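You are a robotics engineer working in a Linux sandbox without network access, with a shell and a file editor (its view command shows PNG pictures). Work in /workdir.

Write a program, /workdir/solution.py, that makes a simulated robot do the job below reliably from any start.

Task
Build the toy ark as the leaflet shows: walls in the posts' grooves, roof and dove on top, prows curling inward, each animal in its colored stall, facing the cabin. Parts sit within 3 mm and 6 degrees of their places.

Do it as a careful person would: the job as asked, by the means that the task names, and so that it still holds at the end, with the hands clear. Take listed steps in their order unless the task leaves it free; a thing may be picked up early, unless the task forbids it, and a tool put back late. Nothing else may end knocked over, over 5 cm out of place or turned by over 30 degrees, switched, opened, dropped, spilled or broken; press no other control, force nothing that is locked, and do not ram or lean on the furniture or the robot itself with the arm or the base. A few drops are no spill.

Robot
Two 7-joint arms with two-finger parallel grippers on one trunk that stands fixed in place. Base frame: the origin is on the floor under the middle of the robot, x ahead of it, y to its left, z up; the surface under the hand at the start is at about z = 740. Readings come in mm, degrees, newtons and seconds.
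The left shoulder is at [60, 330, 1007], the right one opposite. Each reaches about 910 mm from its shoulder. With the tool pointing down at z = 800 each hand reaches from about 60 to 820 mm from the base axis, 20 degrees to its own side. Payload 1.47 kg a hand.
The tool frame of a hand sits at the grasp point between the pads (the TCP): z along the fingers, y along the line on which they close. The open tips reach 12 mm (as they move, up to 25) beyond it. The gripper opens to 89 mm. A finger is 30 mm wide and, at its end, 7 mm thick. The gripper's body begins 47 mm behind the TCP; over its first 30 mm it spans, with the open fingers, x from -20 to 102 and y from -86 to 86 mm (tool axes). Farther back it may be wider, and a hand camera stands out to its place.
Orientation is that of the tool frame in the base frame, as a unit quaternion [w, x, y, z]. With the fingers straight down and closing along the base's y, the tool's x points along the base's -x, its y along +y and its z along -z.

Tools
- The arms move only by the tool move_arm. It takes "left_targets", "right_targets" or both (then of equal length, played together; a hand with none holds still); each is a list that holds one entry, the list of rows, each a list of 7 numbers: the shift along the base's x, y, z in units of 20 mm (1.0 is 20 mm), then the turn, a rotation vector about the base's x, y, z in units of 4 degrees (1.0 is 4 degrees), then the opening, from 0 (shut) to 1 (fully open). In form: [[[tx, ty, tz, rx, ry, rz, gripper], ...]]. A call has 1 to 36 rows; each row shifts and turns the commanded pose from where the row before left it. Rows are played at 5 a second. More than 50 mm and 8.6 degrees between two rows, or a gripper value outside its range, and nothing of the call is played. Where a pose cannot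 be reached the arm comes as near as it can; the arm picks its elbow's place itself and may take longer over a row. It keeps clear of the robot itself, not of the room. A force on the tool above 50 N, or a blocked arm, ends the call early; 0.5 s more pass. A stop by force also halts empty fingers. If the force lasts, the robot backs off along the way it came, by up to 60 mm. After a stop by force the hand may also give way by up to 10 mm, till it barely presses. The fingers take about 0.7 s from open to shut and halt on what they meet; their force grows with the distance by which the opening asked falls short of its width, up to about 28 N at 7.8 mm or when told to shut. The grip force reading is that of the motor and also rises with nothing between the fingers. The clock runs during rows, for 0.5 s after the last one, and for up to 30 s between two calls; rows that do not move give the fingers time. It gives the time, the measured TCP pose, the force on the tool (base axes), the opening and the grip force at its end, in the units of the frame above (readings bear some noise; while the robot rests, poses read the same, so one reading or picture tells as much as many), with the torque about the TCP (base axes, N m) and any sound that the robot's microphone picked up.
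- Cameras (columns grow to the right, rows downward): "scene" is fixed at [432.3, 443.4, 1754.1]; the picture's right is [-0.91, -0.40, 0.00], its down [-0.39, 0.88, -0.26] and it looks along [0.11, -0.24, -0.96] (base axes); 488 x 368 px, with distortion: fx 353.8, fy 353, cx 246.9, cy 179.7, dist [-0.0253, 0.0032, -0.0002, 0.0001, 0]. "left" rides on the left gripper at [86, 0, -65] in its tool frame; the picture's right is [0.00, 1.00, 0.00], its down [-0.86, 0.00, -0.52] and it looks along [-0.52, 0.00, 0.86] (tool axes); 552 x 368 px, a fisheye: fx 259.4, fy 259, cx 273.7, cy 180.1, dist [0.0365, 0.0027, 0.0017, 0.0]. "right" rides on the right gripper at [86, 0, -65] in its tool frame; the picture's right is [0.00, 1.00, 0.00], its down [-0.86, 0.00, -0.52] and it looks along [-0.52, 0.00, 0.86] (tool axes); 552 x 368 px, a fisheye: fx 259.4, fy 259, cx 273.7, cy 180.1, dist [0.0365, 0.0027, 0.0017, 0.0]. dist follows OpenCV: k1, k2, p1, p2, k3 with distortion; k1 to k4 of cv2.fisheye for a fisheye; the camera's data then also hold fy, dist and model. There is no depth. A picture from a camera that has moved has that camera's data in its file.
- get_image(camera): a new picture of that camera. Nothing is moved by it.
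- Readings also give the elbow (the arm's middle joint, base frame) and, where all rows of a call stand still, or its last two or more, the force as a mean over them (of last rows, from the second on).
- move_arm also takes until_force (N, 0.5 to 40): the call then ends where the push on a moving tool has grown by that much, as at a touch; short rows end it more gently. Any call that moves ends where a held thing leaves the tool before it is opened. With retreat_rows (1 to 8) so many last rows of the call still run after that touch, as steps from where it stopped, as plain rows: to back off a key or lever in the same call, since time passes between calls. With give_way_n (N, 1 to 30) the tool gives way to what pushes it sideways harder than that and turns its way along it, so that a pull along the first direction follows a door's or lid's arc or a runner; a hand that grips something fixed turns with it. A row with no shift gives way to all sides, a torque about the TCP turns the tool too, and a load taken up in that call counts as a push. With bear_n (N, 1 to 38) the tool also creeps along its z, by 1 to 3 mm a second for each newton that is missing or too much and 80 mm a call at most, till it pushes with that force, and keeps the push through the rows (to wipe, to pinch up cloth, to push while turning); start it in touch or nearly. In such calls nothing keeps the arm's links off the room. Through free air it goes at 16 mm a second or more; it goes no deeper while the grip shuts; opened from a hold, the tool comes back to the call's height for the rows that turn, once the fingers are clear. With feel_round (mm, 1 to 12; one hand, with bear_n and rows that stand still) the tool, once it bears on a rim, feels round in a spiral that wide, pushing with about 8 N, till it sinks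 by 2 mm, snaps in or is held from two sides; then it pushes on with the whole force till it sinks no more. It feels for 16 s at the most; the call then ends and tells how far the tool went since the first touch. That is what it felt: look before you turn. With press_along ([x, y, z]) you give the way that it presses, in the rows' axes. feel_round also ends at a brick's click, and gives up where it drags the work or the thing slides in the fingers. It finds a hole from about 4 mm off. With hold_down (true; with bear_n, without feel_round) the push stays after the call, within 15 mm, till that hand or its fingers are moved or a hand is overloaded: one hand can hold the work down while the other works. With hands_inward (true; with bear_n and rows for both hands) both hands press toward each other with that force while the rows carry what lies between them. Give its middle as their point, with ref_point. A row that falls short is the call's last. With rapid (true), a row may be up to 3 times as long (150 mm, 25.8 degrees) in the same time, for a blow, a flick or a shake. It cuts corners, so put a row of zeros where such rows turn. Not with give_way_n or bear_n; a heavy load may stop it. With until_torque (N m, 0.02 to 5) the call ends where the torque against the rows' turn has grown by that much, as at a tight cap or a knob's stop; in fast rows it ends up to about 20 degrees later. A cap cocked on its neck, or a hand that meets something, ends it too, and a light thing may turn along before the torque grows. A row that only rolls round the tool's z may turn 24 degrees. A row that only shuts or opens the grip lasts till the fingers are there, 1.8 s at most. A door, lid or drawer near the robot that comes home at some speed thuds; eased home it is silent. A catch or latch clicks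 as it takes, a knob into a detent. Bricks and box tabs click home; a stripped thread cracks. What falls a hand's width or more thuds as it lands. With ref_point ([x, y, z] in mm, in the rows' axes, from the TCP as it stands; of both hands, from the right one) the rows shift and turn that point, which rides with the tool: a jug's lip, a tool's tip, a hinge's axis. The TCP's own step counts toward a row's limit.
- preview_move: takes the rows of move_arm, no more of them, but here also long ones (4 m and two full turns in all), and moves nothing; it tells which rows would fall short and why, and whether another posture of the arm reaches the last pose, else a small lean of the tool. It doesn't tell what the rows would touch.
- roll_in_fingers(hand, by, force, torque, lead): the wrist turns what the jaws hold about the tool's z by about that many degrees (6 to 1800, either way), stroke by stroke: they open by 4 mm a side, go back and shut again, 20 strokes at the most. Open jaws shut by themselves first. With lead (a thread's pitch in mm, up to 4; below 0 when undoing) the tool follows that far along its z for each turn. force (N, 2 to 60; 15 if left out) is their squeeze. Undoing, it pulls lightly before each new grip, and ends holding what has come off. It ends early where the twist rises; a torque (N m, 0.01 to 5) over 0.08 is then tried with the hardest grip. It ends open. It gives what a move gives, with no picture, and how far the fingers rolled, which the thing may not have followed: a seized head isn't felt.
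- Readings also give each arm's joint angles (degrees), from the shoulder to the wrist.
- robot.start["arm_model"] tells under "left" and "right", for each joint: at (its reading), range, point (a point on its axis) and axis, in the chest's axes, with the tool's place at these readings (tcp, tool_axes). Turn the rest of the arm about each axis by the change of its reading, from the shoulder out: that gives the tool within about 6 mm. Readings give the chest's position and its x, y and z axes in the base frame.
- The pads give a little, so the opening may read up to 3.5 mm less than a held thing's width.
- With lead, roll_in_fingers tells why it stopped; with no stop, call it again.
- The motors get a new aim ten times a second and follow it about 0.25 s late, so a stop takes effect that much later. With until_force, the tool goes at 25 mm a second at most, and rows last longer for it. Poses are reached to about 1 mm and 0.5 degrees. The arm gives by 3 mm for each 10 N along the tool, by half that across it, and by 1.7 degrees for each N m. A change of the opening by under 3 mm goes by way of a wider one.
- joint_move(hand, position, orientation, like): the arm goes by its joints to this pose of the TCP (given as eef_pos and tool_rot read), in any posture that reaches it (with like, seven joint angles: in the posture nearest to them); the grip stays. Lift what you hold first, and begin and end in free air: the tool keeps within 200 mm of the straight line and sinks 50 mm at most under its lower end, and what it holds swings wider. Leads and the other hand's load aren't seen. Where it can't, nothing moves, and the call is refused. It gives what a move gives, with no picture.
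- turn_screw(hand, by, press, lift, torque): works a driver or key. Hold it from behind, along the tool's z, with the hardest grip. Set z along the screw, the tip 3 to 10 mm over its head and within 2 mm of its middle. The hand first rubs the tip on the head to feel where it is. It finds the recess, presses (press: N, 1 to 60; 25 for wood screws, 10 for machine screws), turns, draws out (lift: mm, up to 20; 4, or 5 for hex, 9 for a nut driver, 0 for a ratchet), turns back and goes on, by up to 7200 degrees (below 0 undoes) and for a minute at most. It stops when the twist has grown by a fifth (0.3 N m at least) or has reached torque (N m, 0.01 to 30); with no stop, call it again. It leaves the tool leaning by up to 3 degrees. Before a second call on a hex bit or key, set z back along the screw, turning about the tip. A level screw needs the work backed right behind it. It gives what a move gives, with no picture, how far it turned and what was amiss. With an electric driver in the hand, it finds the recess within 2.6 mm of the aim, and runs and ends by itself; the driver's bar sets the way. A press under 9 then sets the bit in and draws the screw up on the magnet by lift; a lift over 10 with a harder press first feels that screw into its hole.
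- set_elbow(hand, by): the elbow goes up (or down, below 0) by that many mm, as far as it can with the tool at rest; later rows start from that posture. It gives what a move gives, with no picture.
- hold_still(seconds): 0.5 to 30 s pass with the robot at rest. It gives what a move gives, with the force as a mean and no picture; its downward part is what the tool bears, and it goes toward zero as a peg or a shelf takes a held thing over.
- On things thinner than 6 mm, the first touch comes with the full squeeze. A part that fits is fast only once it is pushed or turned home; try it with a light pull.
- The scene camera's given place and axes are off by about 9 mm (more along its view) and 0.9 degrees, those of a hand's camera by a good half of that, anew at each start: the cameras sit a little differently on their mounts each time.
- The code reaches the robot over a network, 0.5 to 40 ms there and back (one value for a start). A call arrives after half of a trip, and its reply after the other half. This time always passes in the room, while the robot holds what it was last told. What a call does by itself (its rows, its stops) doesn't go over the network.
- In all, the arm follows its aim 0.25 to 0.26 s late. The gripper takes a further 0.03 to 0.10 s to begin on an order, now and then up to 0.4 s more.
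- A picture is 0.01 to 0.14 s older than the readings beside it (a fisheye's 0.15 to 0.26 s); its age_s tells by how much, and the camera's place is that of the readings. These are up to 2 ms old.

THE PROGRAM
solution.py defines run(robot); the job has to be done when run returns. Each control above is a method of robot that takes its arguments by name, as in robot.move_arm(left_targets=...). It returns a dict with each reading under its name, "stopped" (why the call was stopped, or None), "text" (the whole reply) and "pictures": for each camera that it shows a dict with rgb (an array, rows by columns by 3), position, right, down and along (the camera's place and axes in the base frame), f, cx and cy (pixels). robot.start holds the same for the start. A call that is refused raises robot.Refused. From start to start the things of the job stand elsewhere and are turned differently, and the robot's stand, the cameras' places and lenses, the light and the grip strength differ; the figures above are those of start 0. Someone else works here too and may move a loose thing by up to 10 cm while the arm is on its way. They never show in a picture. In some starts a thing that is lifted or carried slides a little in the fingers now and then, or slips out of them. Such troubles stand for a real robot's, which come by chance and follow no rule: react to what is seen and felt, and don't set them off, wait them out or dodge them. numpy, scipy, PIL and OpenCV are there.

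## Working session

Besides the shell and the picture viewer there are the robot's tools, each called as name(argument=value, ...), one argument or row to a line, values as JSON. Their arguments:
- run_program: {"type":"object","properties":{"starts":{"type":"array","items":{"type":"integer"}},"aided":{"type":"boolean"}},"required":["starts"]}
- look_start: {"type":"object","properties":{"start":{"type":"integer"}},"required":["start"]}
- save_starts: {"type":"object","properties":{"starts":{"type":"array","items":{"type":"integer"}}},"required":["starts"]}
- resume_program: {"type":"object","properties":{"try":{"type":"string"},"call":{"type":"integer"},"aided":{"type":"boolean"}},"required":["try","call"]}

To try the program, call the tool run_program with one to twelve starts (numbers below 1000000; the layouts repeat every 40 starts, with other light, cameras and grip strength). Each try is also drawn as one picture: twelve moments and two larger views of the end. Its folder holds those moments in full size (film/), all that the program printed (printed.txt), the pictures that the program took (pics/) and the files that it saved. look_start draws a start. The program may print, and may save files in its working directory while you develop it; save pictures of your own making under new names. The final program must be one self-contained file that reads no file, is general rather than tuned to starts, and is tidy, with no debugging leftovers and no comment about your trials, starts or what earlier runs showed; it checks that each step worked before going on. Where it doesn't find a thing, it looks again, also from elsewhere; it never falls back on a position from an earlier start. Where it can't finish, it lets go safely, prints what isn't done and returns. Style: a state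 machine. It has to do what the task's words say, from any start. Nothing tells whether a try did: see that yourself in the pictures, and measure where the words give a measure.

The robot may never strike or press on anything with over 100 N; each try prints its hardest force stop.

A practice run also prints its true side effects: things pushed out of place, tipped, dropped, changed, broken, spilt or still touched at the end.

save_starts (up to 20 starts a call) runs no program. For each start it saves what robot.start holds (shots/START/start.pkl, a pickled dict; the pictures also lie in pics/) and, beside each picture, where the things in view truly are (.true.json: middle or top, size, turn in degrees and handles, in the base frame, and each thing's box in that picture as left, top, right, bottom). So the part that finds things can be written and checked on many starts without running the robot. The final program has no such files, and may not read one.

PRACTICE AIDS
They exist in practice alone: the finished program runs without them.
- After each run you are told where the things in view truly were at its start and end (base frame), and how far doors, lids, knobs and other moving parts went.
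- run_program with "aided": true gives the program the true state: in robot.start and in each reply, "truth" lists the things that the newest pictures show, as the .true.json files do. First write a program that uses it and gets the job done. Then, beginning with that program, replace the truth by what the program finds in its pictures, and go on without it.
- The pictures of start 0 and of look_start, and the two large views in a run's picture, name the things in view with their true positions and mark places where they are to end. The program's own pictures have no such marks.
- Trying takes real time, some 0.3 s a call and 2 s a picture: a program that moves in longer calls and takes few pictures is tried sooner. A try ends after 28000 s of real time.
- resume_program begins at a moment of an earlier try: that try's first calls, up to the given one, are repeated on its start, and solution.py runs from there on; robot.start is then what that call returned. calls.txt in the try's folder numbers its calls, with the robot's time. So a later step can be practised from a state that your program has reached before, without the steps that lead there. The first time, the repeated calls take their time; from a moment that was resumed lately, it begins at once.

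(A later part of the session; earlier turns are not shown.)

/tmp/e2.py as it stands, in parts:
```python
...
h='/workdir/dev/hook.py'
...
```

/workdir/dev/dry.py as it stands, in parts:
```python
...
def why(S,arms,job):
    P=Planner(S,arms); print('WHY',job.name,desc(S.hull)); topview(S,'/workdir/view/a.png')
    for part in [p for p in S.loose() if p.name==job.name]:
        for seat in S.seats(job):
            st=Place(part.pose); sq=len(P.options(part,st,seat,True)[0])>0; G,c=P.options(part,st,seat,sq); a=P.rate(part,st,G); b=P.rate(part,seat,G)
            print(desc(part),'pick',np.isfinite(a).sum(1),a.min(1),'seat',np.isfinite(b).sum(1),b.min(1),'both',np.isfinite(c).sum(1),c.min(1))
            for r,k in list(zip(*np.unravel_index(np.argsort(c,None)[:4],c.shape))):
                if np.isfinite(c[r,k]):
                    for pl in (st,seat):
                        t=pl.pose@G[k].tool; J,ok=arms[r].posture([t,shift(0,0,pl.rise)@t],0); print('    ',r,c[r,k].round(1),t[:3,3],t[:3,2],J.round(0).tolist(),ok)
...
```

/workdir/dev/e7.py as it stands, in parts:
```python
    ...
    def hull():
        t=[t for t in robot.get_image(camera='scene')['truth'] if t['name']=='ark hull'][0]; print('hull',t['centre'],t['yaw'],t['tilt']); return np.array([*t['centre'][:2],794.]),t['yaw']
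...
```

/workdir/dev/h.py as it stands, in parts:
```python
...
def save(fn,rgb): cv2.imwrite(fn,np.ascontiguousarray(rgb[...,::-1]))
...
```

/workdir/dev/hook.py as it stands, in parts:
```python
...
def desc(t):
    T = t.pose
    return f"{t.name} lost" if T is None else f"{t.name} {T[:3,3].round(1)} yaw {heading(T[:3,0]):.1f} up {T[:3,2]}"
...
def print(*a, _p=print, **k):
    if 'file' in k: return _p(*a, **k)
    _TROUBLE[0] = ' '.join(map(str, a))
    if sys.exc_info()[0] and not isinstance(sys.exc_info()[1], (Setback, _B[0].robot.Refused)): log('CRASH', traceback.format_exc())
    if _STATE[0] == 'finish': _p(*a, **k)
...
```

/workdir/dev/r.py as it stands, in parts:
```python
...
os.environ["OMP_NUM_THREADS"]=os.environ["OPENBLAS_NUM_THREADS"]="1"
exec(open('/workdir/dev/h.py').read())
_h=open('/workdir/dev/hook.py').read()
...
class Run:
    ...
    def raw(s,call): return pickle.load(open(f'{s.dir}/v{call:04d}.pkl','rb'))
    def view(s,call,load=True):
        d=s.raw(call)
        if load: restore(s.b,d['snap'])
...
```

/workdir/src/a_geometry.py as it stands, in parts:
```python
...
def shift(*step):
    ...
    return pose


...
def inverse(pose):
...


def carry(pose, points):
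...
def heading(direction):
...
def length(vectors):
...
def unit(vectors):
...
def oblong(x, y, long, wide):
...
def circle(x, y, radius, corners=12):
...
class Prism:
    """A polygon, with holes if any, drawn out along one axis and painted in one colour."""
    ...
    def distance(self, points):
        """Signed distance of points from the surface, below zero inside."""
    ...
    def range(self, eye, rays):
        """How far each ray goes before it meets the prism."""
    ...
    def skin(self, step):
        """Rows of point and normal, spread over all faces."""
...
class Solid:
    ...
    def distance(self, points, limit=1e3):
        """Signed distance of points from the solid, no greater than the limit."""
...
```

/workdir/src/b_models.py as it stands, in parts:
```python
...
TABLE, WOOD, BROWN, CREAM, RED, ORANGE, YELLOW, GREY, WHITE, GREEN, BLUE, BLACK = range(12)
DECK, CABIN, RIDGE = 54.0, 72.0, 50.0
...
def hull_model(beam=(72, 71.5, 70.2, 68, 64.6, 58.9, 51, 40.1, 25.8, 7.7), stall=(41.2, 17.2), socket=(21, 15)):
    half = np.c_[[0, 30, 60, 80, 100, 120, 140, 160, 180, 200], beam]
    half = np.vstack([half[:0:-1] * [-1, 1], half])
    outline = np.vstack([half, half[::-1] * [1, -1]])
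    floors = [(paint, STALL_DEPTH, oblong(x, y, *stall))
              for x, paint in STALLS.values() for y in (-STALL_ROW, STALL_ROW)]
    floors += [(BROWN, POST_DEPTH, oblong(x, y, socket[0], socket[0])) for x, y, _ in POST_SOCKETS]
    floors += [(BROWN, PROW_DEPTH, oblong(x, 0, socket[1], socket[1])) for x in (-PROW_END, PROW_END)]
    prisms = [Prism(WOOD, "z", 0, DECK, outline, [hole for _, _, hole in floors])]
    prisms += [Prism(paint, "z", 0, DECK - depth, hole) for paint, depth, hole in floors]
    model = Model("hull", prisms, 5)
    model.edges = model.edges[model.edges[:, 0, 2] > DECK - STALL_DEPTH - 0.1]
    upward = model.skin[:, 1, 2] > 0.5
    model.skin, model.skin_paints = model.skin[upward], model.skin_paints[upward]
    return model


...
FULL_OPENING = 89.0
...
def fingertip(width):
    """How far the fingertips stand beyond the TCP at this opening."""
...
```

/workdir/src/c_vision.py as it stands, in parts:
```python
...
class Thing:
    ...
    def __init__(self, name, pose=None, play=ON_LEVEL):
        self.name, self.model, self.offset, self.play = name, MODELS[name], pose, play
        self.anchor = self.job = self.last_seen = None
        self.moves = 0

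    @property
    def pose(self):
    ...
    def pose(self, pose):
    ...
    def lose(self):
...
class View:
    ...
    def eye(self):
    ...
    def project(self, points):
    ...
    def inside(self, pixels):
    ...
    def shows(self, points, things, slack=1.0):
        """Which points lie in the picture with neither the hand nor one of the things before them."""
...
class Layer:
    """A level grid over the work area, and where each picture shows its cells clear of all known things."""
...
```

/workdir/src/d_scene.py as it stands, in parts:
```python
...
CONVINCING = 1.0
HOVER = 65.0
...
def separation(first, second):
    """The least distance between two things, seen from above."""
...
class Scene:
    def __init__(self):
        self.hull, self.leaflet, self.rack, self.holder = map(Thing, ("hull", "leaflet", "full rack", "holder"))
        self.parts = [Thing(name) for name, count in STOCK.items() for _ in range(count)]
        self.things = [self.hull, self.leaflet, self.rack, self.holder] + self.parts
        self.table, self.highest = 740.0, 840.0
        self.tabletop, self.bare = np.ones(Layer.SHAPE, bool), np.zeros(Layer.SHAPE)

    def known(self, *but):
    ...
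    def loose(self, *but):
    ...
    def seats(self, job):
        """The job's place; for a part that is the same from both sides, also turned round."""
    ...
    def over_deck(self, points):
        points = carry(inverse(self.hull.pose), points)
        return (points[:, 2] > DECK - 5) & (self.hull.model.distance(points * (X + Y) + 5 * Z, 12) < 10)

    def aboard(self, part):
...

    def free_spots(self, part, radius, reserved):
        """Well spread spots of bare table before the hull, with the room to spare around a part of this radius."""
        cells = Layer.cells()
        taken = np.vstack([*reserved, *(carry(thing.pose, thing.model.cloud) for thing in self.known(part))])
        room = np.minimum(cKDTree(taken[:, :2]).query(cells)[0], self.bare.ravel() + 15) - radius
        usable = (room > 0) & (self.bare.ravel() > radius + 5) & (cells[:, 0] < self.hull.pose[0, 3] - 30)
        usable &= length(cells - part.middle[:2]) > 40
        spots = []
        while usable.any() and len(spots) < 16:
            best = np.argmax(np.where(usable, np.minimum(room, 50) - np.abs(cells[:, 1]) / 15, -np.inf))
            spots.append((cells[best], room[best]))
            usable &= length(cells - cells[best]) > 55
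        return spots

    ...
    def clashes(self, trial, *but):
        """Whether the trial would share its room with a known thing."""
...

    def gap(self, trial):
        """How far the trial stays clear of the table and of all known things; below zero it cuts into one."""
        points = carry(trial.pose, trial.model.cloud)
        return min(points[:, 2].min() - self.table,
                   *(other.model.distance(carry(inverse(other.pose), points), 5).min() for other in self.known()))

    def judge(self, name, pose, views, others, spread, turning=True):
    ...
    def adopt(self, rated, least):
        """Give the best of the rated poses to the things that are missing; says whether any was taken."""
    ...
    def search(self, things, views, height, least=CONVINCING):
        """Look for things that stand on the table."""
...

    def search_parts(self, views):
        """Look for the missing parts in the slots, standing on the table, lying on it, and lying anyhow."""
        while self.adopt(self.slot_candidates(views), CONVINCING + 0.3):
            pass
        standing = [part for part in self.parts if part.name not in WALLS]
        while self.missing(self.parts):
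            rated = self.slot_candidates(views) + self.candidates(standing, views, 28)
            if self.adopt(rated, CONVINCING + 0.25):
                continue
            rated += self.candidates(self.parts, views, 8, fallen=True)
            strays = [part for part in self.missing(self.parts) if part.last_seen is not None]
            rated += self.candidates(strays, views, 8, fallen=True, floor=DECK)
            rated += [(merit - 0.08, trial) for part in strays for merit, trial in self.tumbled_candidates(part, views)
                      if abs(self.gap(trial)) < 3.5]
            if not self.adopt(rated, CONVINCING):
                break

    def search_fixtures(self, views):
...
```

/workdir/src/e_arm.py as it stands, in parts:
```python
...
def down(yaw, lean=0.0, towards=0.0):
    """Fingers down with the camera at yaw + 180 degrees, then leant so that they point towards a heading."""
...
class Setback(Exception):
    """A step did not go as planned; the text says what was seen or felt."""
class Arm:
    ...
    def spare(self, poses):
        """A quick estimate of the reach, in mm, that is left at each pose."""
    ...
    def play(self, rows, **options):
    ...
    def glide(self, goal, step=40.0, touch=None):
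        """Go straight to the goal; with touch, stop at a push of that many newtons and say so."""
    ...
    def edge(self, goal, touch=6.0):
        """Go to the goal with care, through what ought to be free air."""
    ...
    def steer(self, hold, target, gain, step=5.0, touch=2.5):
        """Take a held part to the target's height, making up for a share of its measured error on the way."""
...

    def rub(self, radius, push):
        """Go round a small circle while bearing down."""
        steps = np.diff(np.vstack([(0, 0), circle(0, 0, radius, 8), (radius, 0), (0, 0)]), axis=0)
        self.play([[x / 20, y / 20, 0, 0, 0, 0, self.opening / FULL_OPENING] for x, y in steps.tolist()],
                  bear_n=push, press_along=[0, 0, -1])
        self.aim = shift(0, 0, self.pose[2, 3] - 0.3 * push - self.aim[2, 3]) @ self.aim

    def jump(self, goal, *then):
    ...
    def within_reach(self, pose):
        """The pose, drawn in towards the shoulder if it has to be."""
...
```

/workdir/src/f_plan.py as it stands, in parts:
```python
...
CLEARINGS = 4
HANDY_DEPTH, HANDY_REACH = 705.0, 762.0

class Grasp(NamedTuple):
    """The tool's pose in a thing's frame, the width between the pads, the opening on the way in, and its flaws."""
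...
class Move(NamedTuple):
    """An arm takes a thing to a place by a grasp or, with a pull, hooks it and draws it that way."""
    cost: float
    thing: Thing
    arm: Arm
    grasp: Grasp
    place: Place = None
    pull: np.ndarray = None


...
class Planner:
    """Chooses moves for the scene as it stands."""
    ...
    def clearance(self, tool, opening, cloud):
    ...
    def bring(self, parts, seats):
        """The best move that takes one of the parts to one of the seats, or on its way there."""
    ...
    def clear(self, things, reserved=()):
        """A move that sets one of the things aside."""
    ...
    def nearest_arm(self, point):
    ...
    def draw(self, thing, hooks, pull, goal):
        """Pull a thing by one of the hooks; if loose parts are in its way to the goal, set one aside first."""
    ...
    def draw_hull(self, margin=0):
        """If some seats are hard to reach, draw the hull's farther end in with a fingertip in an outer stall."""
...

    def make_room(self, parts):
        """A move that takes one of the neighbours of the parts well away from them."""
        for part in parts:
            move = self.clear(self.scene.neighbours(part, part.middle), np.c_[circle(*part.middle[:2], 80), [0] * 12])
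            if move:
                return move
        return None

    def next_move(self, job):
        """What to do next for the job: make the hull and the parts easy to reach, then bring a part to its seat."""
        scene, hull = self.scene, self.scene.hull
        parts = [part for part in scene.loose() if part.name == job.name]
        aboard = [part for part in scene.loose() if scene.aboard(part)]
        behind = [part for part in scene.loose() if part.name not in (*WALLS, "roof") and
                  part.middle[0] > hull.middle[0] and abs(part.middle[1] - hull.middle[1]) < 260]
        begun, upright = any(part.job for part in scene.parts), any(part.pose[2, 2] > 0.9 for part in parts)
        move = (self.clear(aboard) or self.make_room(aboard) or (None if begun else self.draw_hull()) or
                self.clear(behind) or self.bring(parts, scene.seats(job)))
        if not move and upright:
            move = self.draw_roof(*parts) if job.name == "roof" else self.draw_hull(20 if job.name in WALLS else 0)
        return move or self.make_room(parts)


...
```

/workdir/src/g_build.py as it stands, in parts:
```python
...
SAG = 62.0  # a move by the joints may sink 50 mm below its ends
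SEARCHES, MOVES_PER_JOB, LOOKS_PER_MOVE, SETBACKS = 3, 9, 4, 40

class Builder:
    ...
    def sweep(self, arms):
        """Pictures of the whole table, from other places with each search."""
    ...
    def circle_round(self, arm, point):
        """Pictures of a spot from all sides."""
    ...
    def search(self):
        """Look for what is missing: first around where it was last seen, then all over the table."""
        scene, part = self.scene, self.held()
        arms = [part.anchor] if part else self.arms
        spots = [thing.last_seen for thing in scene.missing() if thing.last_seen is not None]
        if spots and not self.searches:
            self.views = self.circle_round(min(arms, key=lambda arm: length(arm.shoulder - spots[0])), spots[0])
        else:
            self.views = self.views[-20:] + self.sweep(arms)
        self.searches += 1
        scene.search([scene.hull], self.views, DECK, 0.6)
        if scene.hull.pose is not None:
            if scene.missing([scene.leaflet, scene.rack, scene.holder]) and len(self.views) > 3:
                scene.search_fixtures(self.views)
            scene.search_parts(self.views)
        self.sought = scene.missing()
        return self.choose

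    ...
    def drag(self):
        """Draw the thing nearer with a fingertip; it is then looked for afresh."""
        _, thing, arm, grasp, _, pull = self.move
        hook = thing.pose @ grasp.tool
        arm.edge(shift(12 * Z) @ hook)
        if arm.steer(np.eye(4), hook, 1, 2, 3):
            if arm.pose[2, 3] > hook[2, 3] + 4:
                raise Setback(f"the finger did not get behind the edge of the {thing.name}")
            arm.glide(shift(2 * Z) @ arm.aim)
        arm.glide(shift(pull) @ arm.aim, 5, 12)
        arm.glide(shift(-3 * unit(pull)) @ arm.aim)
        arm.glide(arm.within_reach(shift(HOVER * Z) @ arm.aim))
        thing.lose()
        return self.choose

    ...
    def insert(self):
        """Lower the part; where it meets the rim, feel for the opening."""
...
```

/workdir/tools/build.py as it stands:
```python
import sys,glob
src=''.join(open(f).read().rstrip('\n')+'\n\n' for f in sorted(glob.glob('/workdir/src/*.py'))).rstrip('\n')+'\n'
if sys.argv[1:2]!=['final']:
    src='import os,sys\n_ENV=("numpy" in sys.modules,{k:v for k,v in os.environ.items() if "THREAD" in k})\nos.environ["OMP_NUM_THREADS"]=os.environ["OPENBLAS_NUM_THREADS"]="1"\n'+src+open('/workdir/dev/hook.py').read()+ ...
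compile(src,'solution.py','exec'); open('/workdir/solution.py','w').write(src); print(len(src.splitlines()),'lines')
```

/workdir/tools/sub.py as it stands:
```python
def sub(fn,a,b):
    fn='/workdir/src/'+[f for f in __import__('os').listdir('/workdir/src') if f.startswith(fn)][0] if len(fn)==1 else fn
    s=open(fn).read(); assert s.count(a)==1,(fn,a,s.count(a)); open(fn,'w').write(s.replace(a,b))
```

View /workdir/runs/027_start67/film.png

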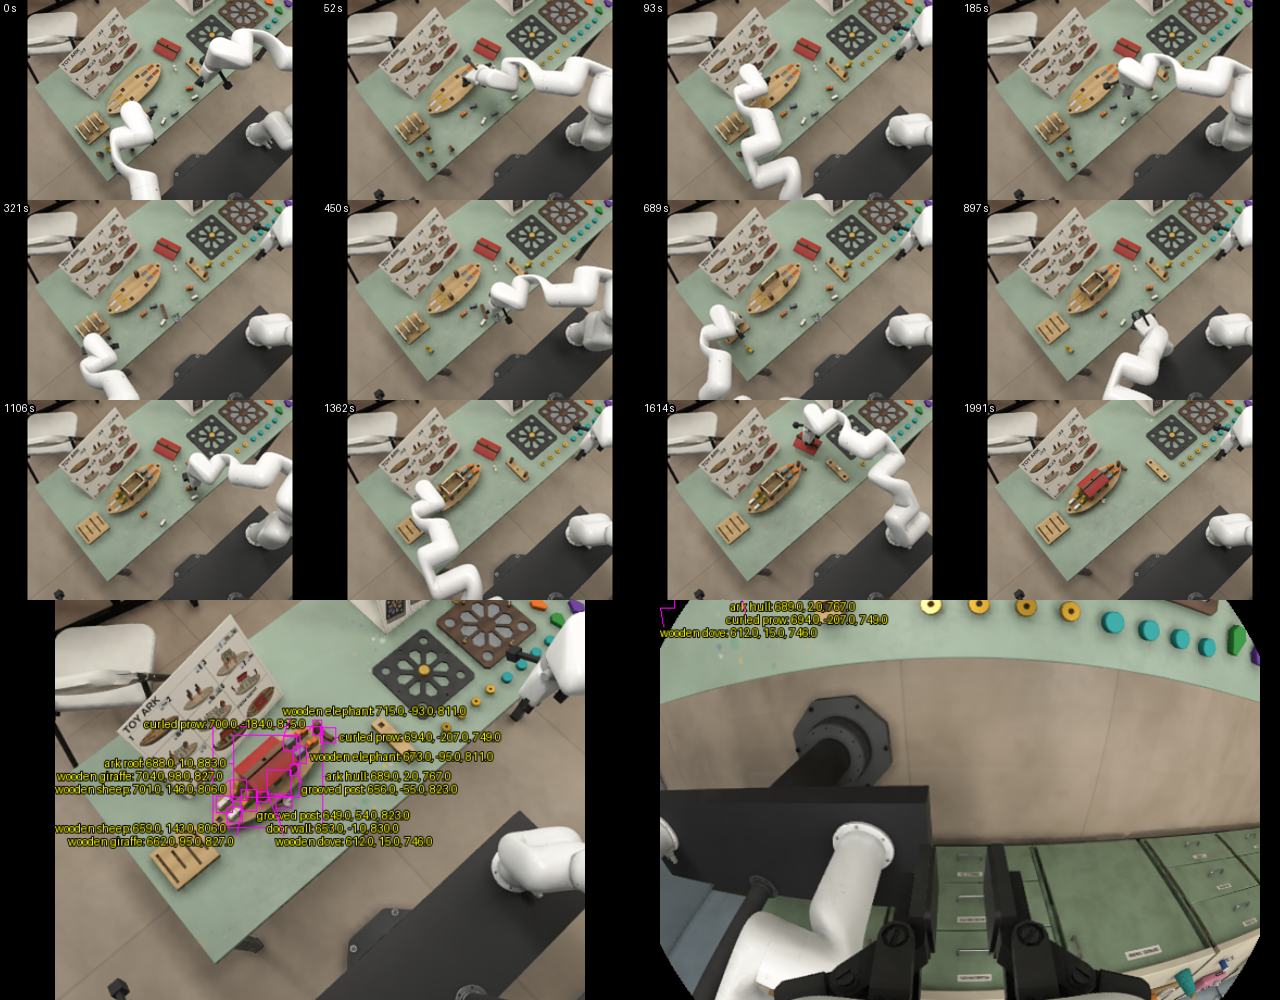

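```bash
cd /workdir; sed -n 20,60p dev/h.py | grep -E "^def " ; cat > /tmp/v67.py <<'E'
import sys; sys.path.insert(0,'/workdir/dev')
from r import *
R=Run('027_start67'); ims=[]
for c in R.calls:
    if c>919:
        v=R.view(c); 
        for P in ([612,15,746],):
            p=v.project(np.array([P],float))[0]
            if v.inside(p[None])[0] and v.eye[0]<600:
                big=cv2.getRectSubPix(v.rgb,(130,90),tuple(p.astype('f4').tolist())); big=cv2.resize(big,None,fx=3,fy=3,interpolation=cv2.INTER_CUBIC)
                cv2.putText(big,f'{c} {v.state} {v.eye.round()}',(2,14),0,.45,(0,0,255),1); ims.append(big)
print(len(ims)); ims=ims[:9]
while len(ims)%3: ims.append(0*ims[0])
save('/workdir/view/a.png',np.vstack([np.hstack(ims[i:i+3]) for i in range(0,len(ims),3)]))
E
python /tmp/v67.py
```

```text
def hcat(ims):
def tile(ims,cols):
def overlay(v,things,s=2,crop=None,size=None,gam=.8,others=None):
def mountvec(c):
def truth_thing(t):
def truth_of(start): return [x for x in map(truth_thing,json.load(open(f'/workdir/shots/{start%40}/pics/000_scene.true.json'))['things']) if x]
def desc(t):
def runcams(st):
def rays_of(v,uv):
def learn(V):
6
```

View /workdir/view/a.png

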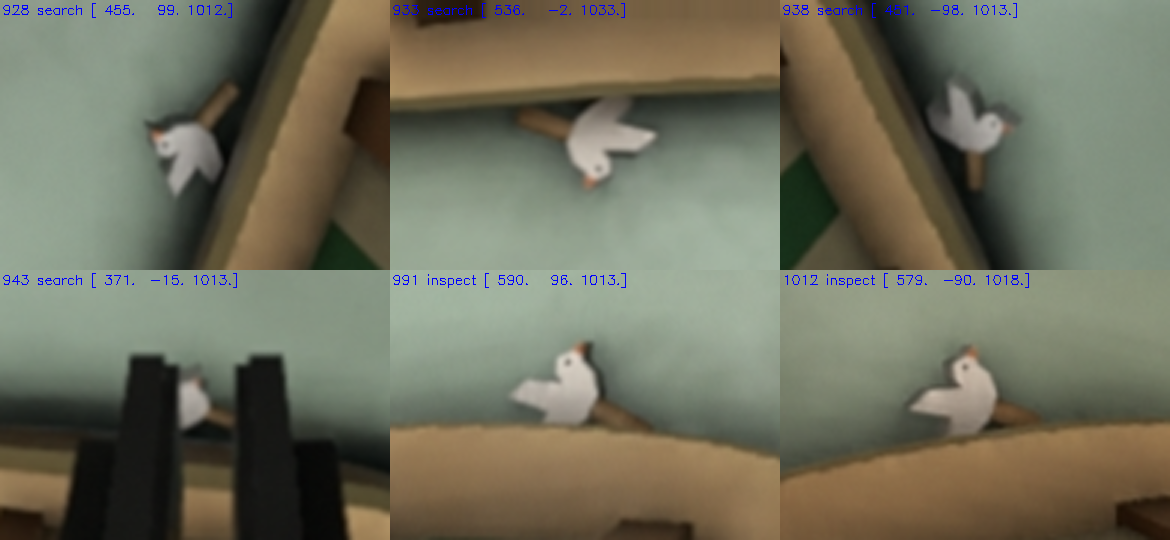

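```bash
cd /workdir; grep -A16 "^def overlay" dev/h.py; cat > /tmp/hv.py <<'E'
import sys; sys.path.insert(0,'/workdir/dev')
from r import *
best=[]
for name in ('027_start68','027_start69','027_start77','027_start73'):
    R=Run(name)
    for c in R.calls:
        if c<79 or R.raw(c)['state'] not in('approach','release','align','measure'): continue
        v=R.view(c); h=R.S.hull
        if h.pose is None: continue
        e=carry(inverse(h.pose),v.eye)
        for tag,P in (('side',[(0,72*np.sign(e[1]),0),(60,72*np.sign(e[1]),54)]),('end',[(200*np.sign(e[0]),0,0),(200*np.sign(e[0]),0,54)])):
            W=carry(h.pose,P)
            if v.shows(W,[]).all():
                d=e-P[0]; el=np.degrees(np.arcsin(d[2]/length(d)))
                along=abs(d[0])/np.hypot(d[0],d[1])
                if length(d)<330: best.append((tag,round(el),round(along,2),round(length(d)),name,c))
for tag in ('side','end'):
    print(sorted([b for b in best if b[0]==tag and b[2]>.7],key=lambda b:b[1])[:5]); print(sorted([b for b in best if b[0]==tag and b[2]<.6],key=lambda b:b[1])[:5])
E
python /tmp/hv.py | sed 's/np.float64//g'
```

```text
def overlay(v,things,s=2,crop=None,size=None,gam=.8,others=None):
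    x0,y0,x1,y1=0,0,*v.size
    if crop is not None:
        uv=v.project(carry(crop.pose,crop.model.cloud)); c=(uv.min(0)+uv.max(0))/2; r=(uv.max(0)-uv.min(0)).max()/2+8
        x0,y0=np.maximum(c-r,0).astype(int); x1,y1=np.minimum(c+r,v.size).astype(int)
        if x1-x0<5 or y1-y0<5: return np.zeros((10,10,3),'u1')
        s=size/(2*r)
    im=cv2.resize((255*(v.rgb[y0:y1,x0:x1]/255.)**gam).astype('u1'),None,fx=s,fy=s,interpolation=cv2.INTER_CUBIC)
    for t in things:
        if t.pose is None: continue
        P=carry(t.pose,t.model.edges[:,0]); ok=v.shows(P,[x for x in (others or things) if x.pose is not None],.6)
        for u in (v.project(P[ok])+.5-[x0,y0])*s-.5: cv2.circle(im,tuple((u*16).astype(int)),10 if s<3 else 18,(255,0,255),-1,cv2.LINE_AA,4)
    return im
def mountvec(c):
    D=inverse(NOMINAL_MOUNT)@c.mount; return np.r_[D[:3,3],Rotation.from_matrix(D[:3,:3]).as_rotvec(degrees=True)]
NAMES={'ark hull':'hull','grooved post':'post','ark roof':'roof','curled prow':'prow'}
def truth_thing(t):
[('side', 13, (0.82), 146, '027_start69', 612), ('side', 29, (0.9), 300, '027_start73', 575), ('side', 30, (0.94), 317, '027_start69', 494), ('side', 30, (0.89), 323, '027_start69', 1033), ('side', 32, (0.86), 170, '027_start69', 639)]
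[('side', 31, (0.24), 314, '027_start69', 357), ('side', 37, (0.43), 297, '027_start77', 345), ('side', 40, (0.23), 266, '027_start68', 444), ('side', 42, (0.35), 242, '027_start69', 756), ('side', 49, (0.58), 226, '027_start77', 395)]
[('end', 31, (0.76), 268, '027_start73', 269), ('end', 35, (0.85), 291, '027_start69', 256), ('end', 36, (0.77), 273, '027_start77', 296), ('end', 38, (0.93), 313, '027_start68', 220), ('end', 40, (0.77), 259, '027_start68', 244)]
[('end', 37, (0.24), 303, '027_start73', 186), ('end', 38, (0.24), 261, '027_start69', 1033), ('end', 40, (0.44), 272, '027_start77', 320), ('end', 42, (0.33), 237, '027_start69', 494), ('end', 44, (0.14), 256, '027_start69', 838)]
```

```bash
cd /workdir; cat > /tmp/hv2.py <<'E'
import sys; sys.path.insert(0,'/workdir/dev')
from r import *
ims=[]
B=np.c_[[0, 30, 60, 80, 100, 120, 140, 160, 180, 200],(72, 71.5, 70.2, 68, 64.6, 58.9, 51, 40.1, 25.8, 7.7)]
half=np.vstack([B[:0:-1]*[-1,1],B]); out=np.vstack([half,half[::-1]*[1,-1]])
L=eval(sys.argv[1]) if len(sys.argv)>1 else []
for name,c in (('027_start69',612),('027_start69',357),('027_start73',269),('027_start69',1033)):
    R=Run(name); v=R.view(c); h=R.S.hull
    im=cv2.resize((255*(v.rgb/255.)**.55).astype('u1'),None,fx=1.4,fy=1.4,interpolation=cv2.INTER_CUBIC)
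    for z,sx,sy,col in L:
        for u in (v.project(carry(h.pose,np.c_[out*[sx,sy],np.full(len(out),z)]))+.5)*1.4-.5: cv2.circle(im,tuple((u*16).astype(int)),24,col,-1,cv2.LINE_AA,4)
    ims.append(im)
save('/workdir/view/a.png',np.vstack([np.hstack(ims[:2]),np.hstack(ims[2:])]))
E
python /tmp/hv2.py "[(54,1,1,(255,0,255)),(0,1,1,(255,0,0))]"
```

```text
(no output)
```

View /workdir/view/a.png

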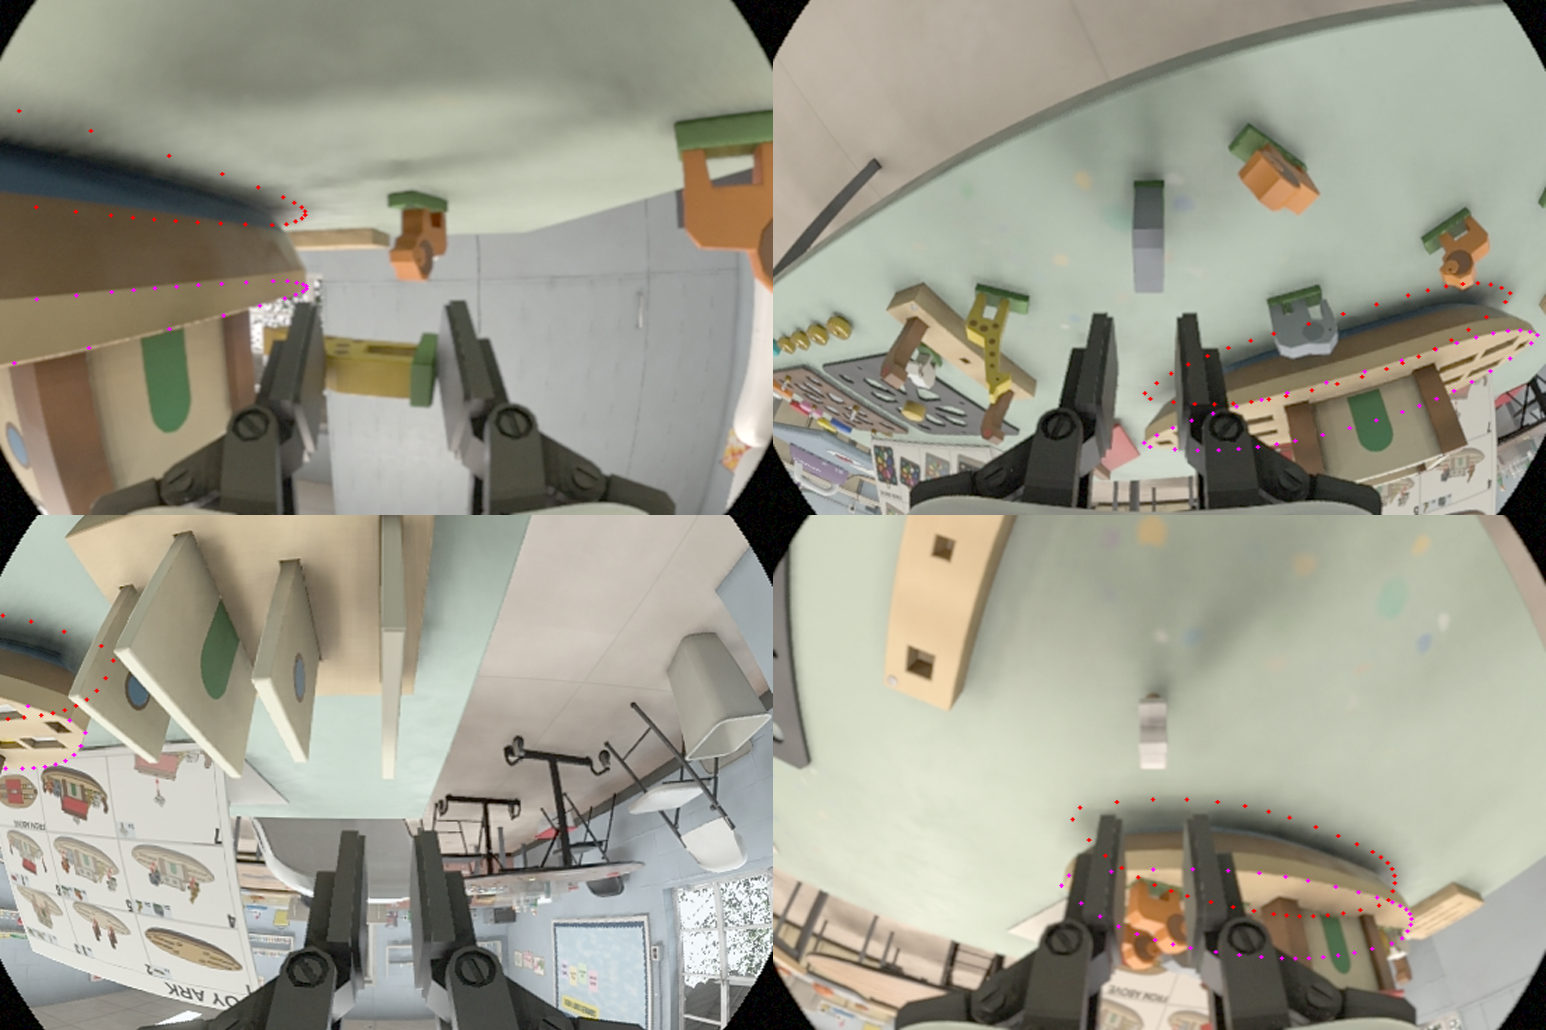

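```bash
cd /workdir; python /tmp/hv2.py "[(40,1,1,(255,0,255)),(17,.92,.87,(0,255,0)),(0,.82,.62,(255,0,0))]"; python - <<'E'
import cv2,numpy as np
a=cv2.imread('/workdir/view/a.png'); r=lambda x0,y0,x1,y1: cv2.resize(a[y0:y1,x0:x1],None,fx=760/(x1-x0),fy=760/(x1-x0),interpolation=cv2.INTER_CUBIC)[:380]
cv2.imwrite('/workdir/view/a.png',np.vstack([np.hstack([r(0,120,380,311),r(1140,270,1545,473)]),np.hstack([r(0,600,250,726),r(1050,770,1430,961)])]))
E
```

```text
(no output)
```

View /workdir/view/a.png

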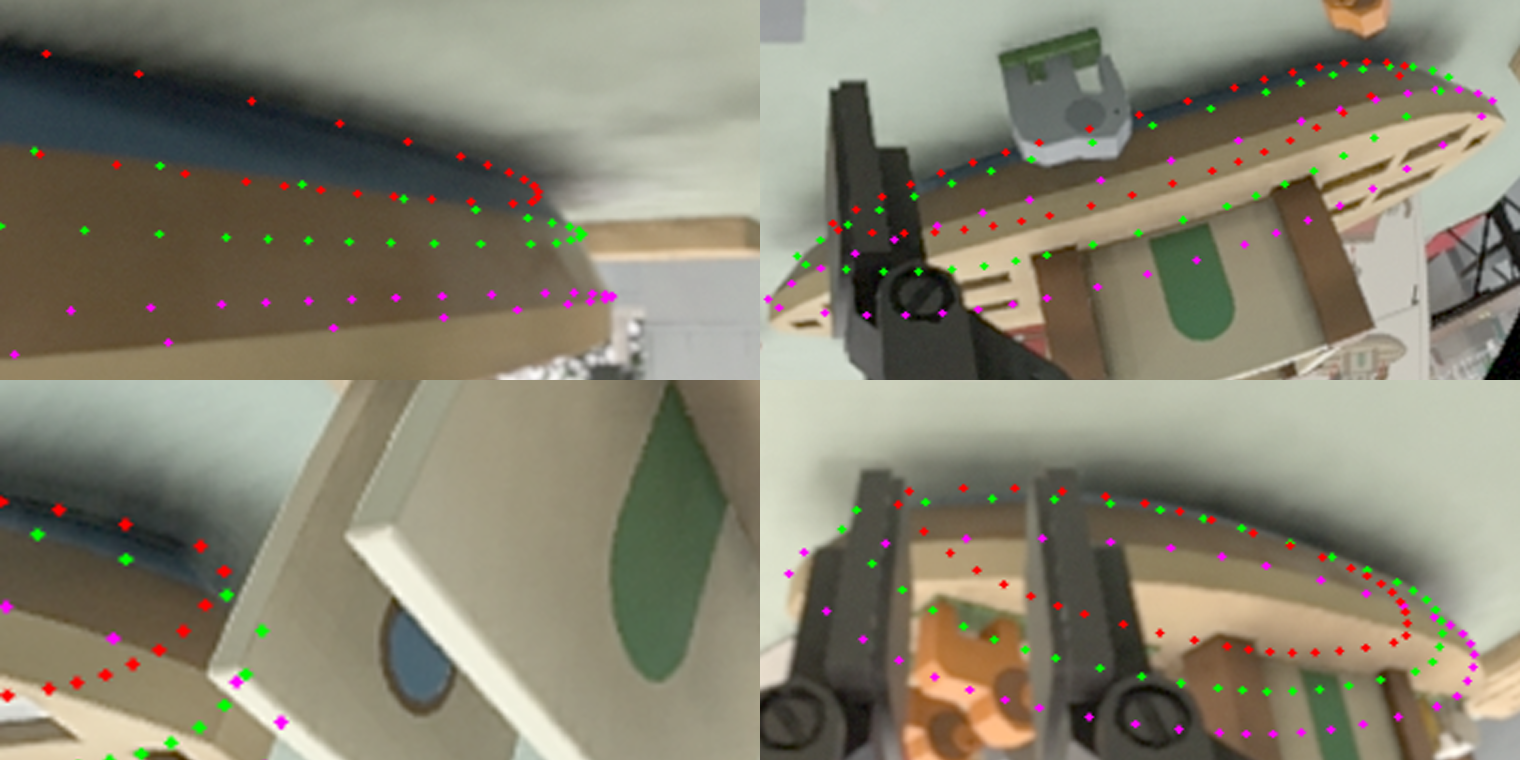

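```bash
cd /workdir; grep -H FOUND runs/02[3-7]*/log.txt | grep -v "FOUND hull" | sed -E 's/ +/ /g; s#runs/##; s#/log.txt:\[([0-9]+) [0-9]+\] FOUND# \1#; s/yaw \S+ up \[[^]]*\]//; s/\[ /[/g' | awk '{print}' | python -c "
import sys,re
rows=[]
for l in sys.stdin:
    m=re.search(r'\] +(\d\.\d\d) (True|False)(.*)',l)
    if m: rows.append((float(m[1]),l.strip()[:135]))
rows.sort(); print(len(rows))
for r in rows[:26]: print(r[1])
"
```

```text
55
024_start6 275 window wall [686.5 161.7 834.8]  1.01 True TRUE [-1.8 1.6 -12.1] yaw -13 tilt 90 mine tilt 136
024_start8 445 end wall [775.4 223.2 761.3]  1.03 True TRUE [-0.8 -0.6 -2.7] yaw -178 tilt 99 mine tilt 99
024_start6 416 door wall [691.1 406.5 732.1]  1.05 True mine tilt 59
024_start6 311 door wall [675.4 446. 745.8]  1.09 False mine tilt 1
024_start31 208 post [752. 27.8 785.5]  1.11 True TRUE [15.9 5.2 -14.3] yaw -53 tilt 90 mine tilt 40
027_start67 943 dove [757.1 -126.1 829.5]  1.17 False mine tilt 123
027_start67 970 dove [891. -159.6 778.3]  1.17 True mine tilt 61
024_start24 294 elephant [473.5 50. 747.9]  1.18 True mine tilt 75
024_start31 252 post [745.7 9.1 787.3]  1.19 True TRUE [9.3 18.1 -16. ] yaw 101 tilt 90 mine tilt 41
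024_start31 169 post [751.3 93.8 799.4]  1.21 True TRUE [7.7 -1.2 -2.4] yaw 29 tilt 90 mine tilt 81
024_start8 481 end wall [844.7 -28. 739.2]  1.23 True TRUE [0.2 -0.1 1.3] yaw -179 tilt 180 mine tilt 0
024_start31 370 post [733.7 15.6 829.9]  1.24 True TRUE [4.5 3.7 -7. ] yaw 12 tilt 90 mine tilt 116
024_start5 160 giraffe [641.3 74.4 802. ]  1.25 True TRUE [0.2 -0.4 0.7] yaw -0 tilt 91 mine tilt 91
024_start36 478 giraffe [681.1 -59.1 801.9]  1.34 True TRUE [-0.1 0.1 0.4] yaw 0 tilt 91 mine tilt 91
027_start67 639 lion [546. 59.1 739.7]  1.41 False mine tilt 0
026_start63 335 end wall [510.4 80. 769.6]  1.43 False TRUE [0.4 0.2 0.4] yaw -168 tilt 90 mine tilt 90
027_start69 463 giraffe [592.1 288.7 748.2]  1.44 False TRUE [0.1 0.2 0.3] yaw 0 tilt 91 mine tilt 91
027_start67 839 dove [569.2 -344. 762.8]  1.45 True TRUE [-0.7 -0.1 0.2] yaw 1 tilt 66 mine tilt 66
024_start24 354 dove [627.6 -109.2 745.9]  1.46 False TRUE [-0.1 -1.2 0.1] yaw -0 tilt 90 mine tilt 90
024_start36 204 elephant [452.6 130.3 754.5]  1.47 True mine tilt 96
027_start78 580 lion [513.5 45.7 758.3]  1.47 True mine tilt 85
024_start24 437 giraffe [539.7 55.4 748. ]  1.50 False mine tilt 91
027_start74 657 roof [750.6 -315.8 740. ]  1.50 False TRUE [0.4 -0.2 0. ] yaw 179 tilt 0 mine tilt 0
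026_start59 669 roof [755.9 -328.7 739.8]  1.51 False TRUE [0.1 -0.3 0.2] yaw 0 tilt 0 mine tilt 0
024_start1 368 sheep [501.7 -114.3 748.4]  1.52 False TRUE [-0.6 -0.2 0.3] yaw 0 tilt 92 mine tilt 92
024_start36 233 elephant [550.1 -73.8 748.2]  1.52 False mine tilt 91
```

```bash
cd /workdir; cp -r src /tmp/src_027; cat > /tmp/e3.py <<'E'
exec(open('/workdir/tools/sub.py').read())
sub('b','''    prisms = [Prism(WOOD, "z", 0, DECK, outline, [hole for _, _, hole in floors])]
    prisms += [Prism(paint, "z", 0, DECK - depth, hole) for paint, depth, hole in floors]
''','''    flare = (0, 8, (0.83, 0.68)), (8, 20, (0.9, 0.83)), (20, 38, (0.96, 0.94))
    prisms = [Prism(WOOD, "z", low, high, outline * scale) for low, high, scale in flare]
    prisms += [Prism(WOOD, "z", 38, DECK, outline, [hole for _, _, hole in floors])]
    prisms += [Prism(paint, "z", 38, DECK - depth, hole) for paint, depth, hole in floors]
''')
sub('d','points * (X + Y) + 5 * Z, 12)','points * (X + Y) + 39 * Z, 12)')
sub('d','''    def gap(self, trial):
        """How far the trial stays clear of the table and of all known things; below zero it cuts into one."""
        points = carry(trial.pose, trial.model.cloud)
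        return min(points[:, 2].min() - self.table,
                   *(other.model.distance(carry(inverse(other.pose), points), 5).min() for other in self.known()))
''','''    def gap(self, points, *but):
        """How far the points stay clear of all known things, up to 5 mm; below zero they cut into one."""
        return min(other.model.distance(carry(inverse(other.pose), points), 5).min() for other in self.known(*but))

    def borne(self, trial):
        """Whether the trial touches the table or something on it, and cuts into neither."""
        points = carry(trial.pose, trial.model.cloud)
        return abs(min(points[:, 2].min() - self.table, self.gap(points, self.leaflet))) < 3.5
''')
sub('d','if abs(self.gap(trial)) < 3.5]','if self.borne(trial)]')
sub('d','''    def search_parts(self, views):''','''    def search_parts(self, views, least=CONVINCING):''')
sub('d','''            if not self.adopt(rated, CONVINCING):
                break
''','''            if not self.adopt(rated, least):
                rated = [pair for pair in rated if pair[0] > CONVINCING - 0.1 and not self.clashes(pair[1])]
                self.suspect = max(rated, key=lambda pair: pair[0])[1].middle if rated else None
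                break
''')
sub('d','''        self.table, self.highest = 740.0, 840.0
''','''        self.table, self.highest, self.suspect = 740.0, 840.0, None
''')
sub('d','''    def free_spots(self, part, radius, reserved):
        """Well spread spots of bare table before the hull, with the room to spare around a part of this radius."""
        cells = Layer.cells()
        taken = np.vstack([*reserved, *(carry(thing.pose, thing.model.cloud) for thing in self.known(part))])
        room = np.minimum(cKDTree(taken[:, :2]).query(cells)[0], self.bare.ravel() + 15) - radius
''','''    def room(self, part, reserved=()):
        """For each cell of the table, how far it is from everything but the part."""
        taken = np.vstack([*reserved, *(carry(thing.pose, thing.model.cloud) for thing in self.known(part))])
        return np.minimum(cKDTree(taken[:, :2]).query(Layer.cells())[0], self.bare.ravel() + 15)

    def free_spots(self, part, radius, reserved):
        """Well spread spots of bare table before the hull, with the room to spare around a part of this radius."""
        cells, room = Layer.cells(), self.room(part, reserved) - radius
''')
sub('e','''    def rub(self, radius, push):
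        """Go round a small circle while bearing down."""
        steps = np.diff(np.vstack([(0, 0), circle(0, 0, radius, 8), (radius, 0), (0, 0)]), axis=0)
        self.play([[x / 20, y / 20, 0, 0, 0, 0, self.opening / FULL_OPENING] for x, y in steps.tolist()],
                  bear_n=push, press_along=[0, 0, -1])
        self.aim = shift(0, 0, self.pose[2, 3] - 0.3 * push - self.aim[2, 3]) @ self.aim
''','''    def wipe(self, path, push):
        """Go along a level path, given from where the hand is, while bearing down."""
        steps = np.diff(path, axis=0, prepend=0) / 20
        self.play([[x, y, 0, 0, 0, 0, self.opening / FULL_OPENING] for x, y in steps.tolist()],
                  bear_n=push, press_along=[0, 0, -1])
        self.aim = shift(path[-1], self.pose[2, 3] - 0.3 * push - self.aim[2, 3]) @ self.aim

    def rub(self, radius, push):
        self.wipe(np.vstack([circle(0, 0, radius, 8), (radius, 0), (0, 0)]), push)
''')
sub('f','''    """An arm takes a thing to a place by a grasp or, with a pull, hooks it and draws it that way."""''',
'''    """An arm takes a thing to a place by a grasp or, with a pull, draws it that way with a fingertip."""''')
sub('f','''    def make_room(self, parts):''','''    def draw_part(self, part):
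        """Bear down on a fallen part with the shut fingers, and slide it into the open."""
        scene, model, middle = self.scene, part.model, carry(part.pose, part.model.mass_centre)
        points, cloud = carry(part.pose, model.cloud), self.cloud(part, middle)
        tops = carry(part.pose, model.skin[model.skin[:, 1] @ part.pose[2, :3] > 0.7, 0])
        tips = np.c_[oblong(0, 0, 31, 15), [fingertip(0)] * 4]
        arm, cells, room = self.nearest_arm(middle), Layer.cells(), scene.room(part).clip(0, 90)
        ends = np.flatnonzero((abs(length(cells - middle[:2]) - SLIDE) < 1.5) & (room > 30))
        for end in ends[np.argsort(cells[ends, 0] / 4 - room[ends])][::2]:
            pull, hooks = np.r_[cells[end] - middle[:2], 0], []
            gaps = [scene.gap(points + share * pull, part) for share in np.linspace(0, 1, 9)]
            if min(gaps) < min(gaps[0], 1) - 1.5:
                continue
            for lead, lean, yaw, towards in itertools.product((5, 14, 24), (0, 20, 35, 50), range(0, 360, 45), (
                    heading(-pull), heading(middle - arm.shoulder))):
                tool, spot = down(yaw + towards, lean, towards), middle + lead * unit(pull)
                corners = carry(tool, tips)
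                lowest = corners[corners[:, 2] < corners[:, 2].min() + 1].mean(0)
                tool[:3, 3] = tops[length((tops - spot)[:, :2]).argmin()] - lowest
                if arm.spare(np.array([tool, shift(HOVER * Z) @ tool])).min() > 5:
                    hooks.append(Grasp(inverse(part.pose) @ tool, 0, 0, lean / 20 + lead / 15, False))
            hooks = (hook for hook in sorted(hooks, key=lambda hook: hook.cost) if all(
                self.clearance(shift(share * pull) @ part.pose @ hook.tool, 0, cloud) > 2.5 for share in (0, 0.5, 1)))
            hooks = list(itertools.islice(hooks, 8))
            if hooks and (move := self.draw(part, hooks, pull, shift(pull) @ part.pose)):
                return move
        return None

    def slide(self, parts):
        """A move that slides one of the parts, if it has fallen on the table."""
        fallen = [part for part in parts if part.pose[2, 2] < 0.9 and not self.scene.aboard(part)]
        return next(filter(None, (self.draw_part(part) for part in fallen if part.slides < CLEARINGS)), None)

    def make_room(self, parts):''')
sub('f','''HANDY_DEPTH, HANDY_REACH''' + ' = 705.0, 762.0','''SLIDE = 70.0
HANDY_DEPTH, HANDY_REACH = 705.0, 762.0''')
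sub('f','''        move = (self.clear(aboard) or self.make_room(aboard) or (None if begun else self.draw_hull()) or
                self.clear(behind) or self.bring(parts, scene.seats(job)))
''','''        tucked = [part for part in scene.loose() if separation(part, hull) < 2]
        move = (self.clear(aboard) or self.make_room(aboard) or self.slide(tucked) or
                (None if begun else self.draw_hull()) or self.clear(behind) or self.bring(parts, scene.seats(job)))
''')
sub('f','return move or self.make_room(parts)','return move or self.slide(parts) or self.make_room(parts)')
sub('c','        self.moves = 0\n','        self.moves = self.slides = 0\n')
sub('g','= 3, 9, 4, 40','= 3, 20, 4, 40')
sub('g','''        if spots and not self.searches:
            self.views = self.circle_round(min(arms, key=lambda arm: length(arm.shoulder - spots[0])), spots[0])
        else:
            self.views = self.views[-20:] + self.sweep(arms)
        self.searches += 1
''','''        spot = spots[0] if spots and not self.searches else scene.suspect
        self.views = self.views[-20:] + self.sweep(arms) if self.searches or not spots else []
        if spot is not None:
            self.views += self.circle_round(min(arms, key=lambda arm: length(arm.shoulder - spot)), spot)
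        self.searches += 1
''')
sub('g','scene.search_parts(self.views)','scene.search_parts(self.views, CONVINCING + 0.13 * (SEARCHES - self.searches))')
sub('g','''        """Look for what is missing: first around where it was last seen, then all over the table."""''',
'''        """Look for what is missing: around where it was last seen, then everywhere and around the likeliest spot."""''')
sub('g','''        """Draw the thing nearer with a fingertip; it is then looked for afresh."""
        _, thing, arm, grasp, _, pull = self.move
        hook = thing.pose @ grasp.tool
        arm.edge(shift(12 * Z) @ hook)
        if arm.steer(np.eye(4), hook, 1, 2, 3):
            if arm.pose[2, 3] > hook[2, 3] + 4:
                raise Setback(f"the finger did not get behind the edge of the {thing.name}")
            arm.glide(shift(2 * Z) @ arm.aim)
        arm.glide(shift(pull) @ arm.aim, 5, 12)
        arm.glide(shift(-3 * unit(pull)) @ arm.aim)
        arm.glide(arm.within_reach(shift(HOVER * Z) @ arm.aim))
        thing.lose()
''','''        """Draw the thing with a fingertip behind an edge, or else on top of it; it is then looked for afresh."""
        _, thing, arm, grasp, _, pull = self.move
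        hook = thing.pose @ grasp.tool
        thing.slides += 1
        thing.lose()
        arm.edge(shift(16 * Z) @ hook)
        touched = arm.steer(np.eye(4), hook, 1, 2, 3)
        if arm.pose[2, 3] > hook[2, 3] + (4 if grasp.square else 12):
            raise Setback(f"the finger met something above its hold on the {thing.name}")
        if grasp.square:
            arm.glide(shift(2 * touched * Z) @ arm.aim)
            arm.glide(shift(pull) @ arm.aim, 5, 12)
            arm.glide(shift(-3 * unit(pull)) @ arm.aim)
        else:
            arm.wipe(np.outer(np.linspace(-0.2, 1, 25).clip(0), pull[:2]), 3)
        arm.glide(arm.within_reach(shift(HOVER * Z) @ arm.aim))
''')
E
python /tmp/e3.py;  awk 'length>120{print FILENAME": "FNR": "length}' src/*.py; cat > /tmp/s67.py <<'E'
import sys; sys.path.insert(0,'/workdir/dev')
from r import *
R=Run('027_start67'); S,b=R.S,R.b
print(len(S.hull.model.cloud),len(S.hull.model.edges),len(S.hull.model.skin), S.hull.model.middle)
views=[R.view(c) for c in R.calls if 919<c<=943]; t=time.process_time(); S.search_parts(views,1.26); print('cpu',time.process_time()-t,S.suspect)
for p in S.loose():
    print(desc(p),p.middle,separation(p,S.hull)); t=time.process_time(); m=Planner(S,b.arms).draw_part(p)
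    if m: T=p.pose@m.grasp.tool; print('  ',m.thing.name,m.cost,m.arm.side,m.pull,T[:3,3],T[:3,2],T[:3,1],time.process_time()-t)
E
python /tmp/s67.py
```

```text
3528 442 700 [ 0.  0. 27.]
cpu 17.936782137999998 None
prow [ 729.05 -202.55  746.66] yaw -173.7 up [-0.98 -0.11  0.15] [ 694.74 -206.33  748.16] 0.44378741145604733
   prow 3.35 right [-59.08 -38.6    0.  ] [ 671.37 -214.29  790.2 ] [ 0.56  0.11 -0.82] [-0.19  0.98 -0.  ] 1.6115349919999993
dove [620.94  39.42 745.74] yaw 157.5 up [-0.38 -0.92 -0.  ] [612.09  16.03 745.74] 0.03752138477096519
   dove 1.9333333333333333 left [-70.68  -6.54   0.  ] [595.04  10.52 777.23] [ 0.34  0.03 -0.94] [-0.94 -0.09 -0.34] 2.1061068580000004
```

```bash
cd /workdir; ls runs/027_start67/s09[12]*; python tools/build.py "DEV['resume']=('027_start67',921); DEV['state']='choose'; DEV['until']=lambda b,n: _CLOCK[0]>3000"
```

```text
runs/027_start67/s0916_replan.pkl
runs/027_start67/s0916_transport.pkl
runs/027_start67/s0919_recover.pkl
runs/027_start67/s0923_choose.pkl
runs/027_start67/s0923_search.pkl
2173 lines
```

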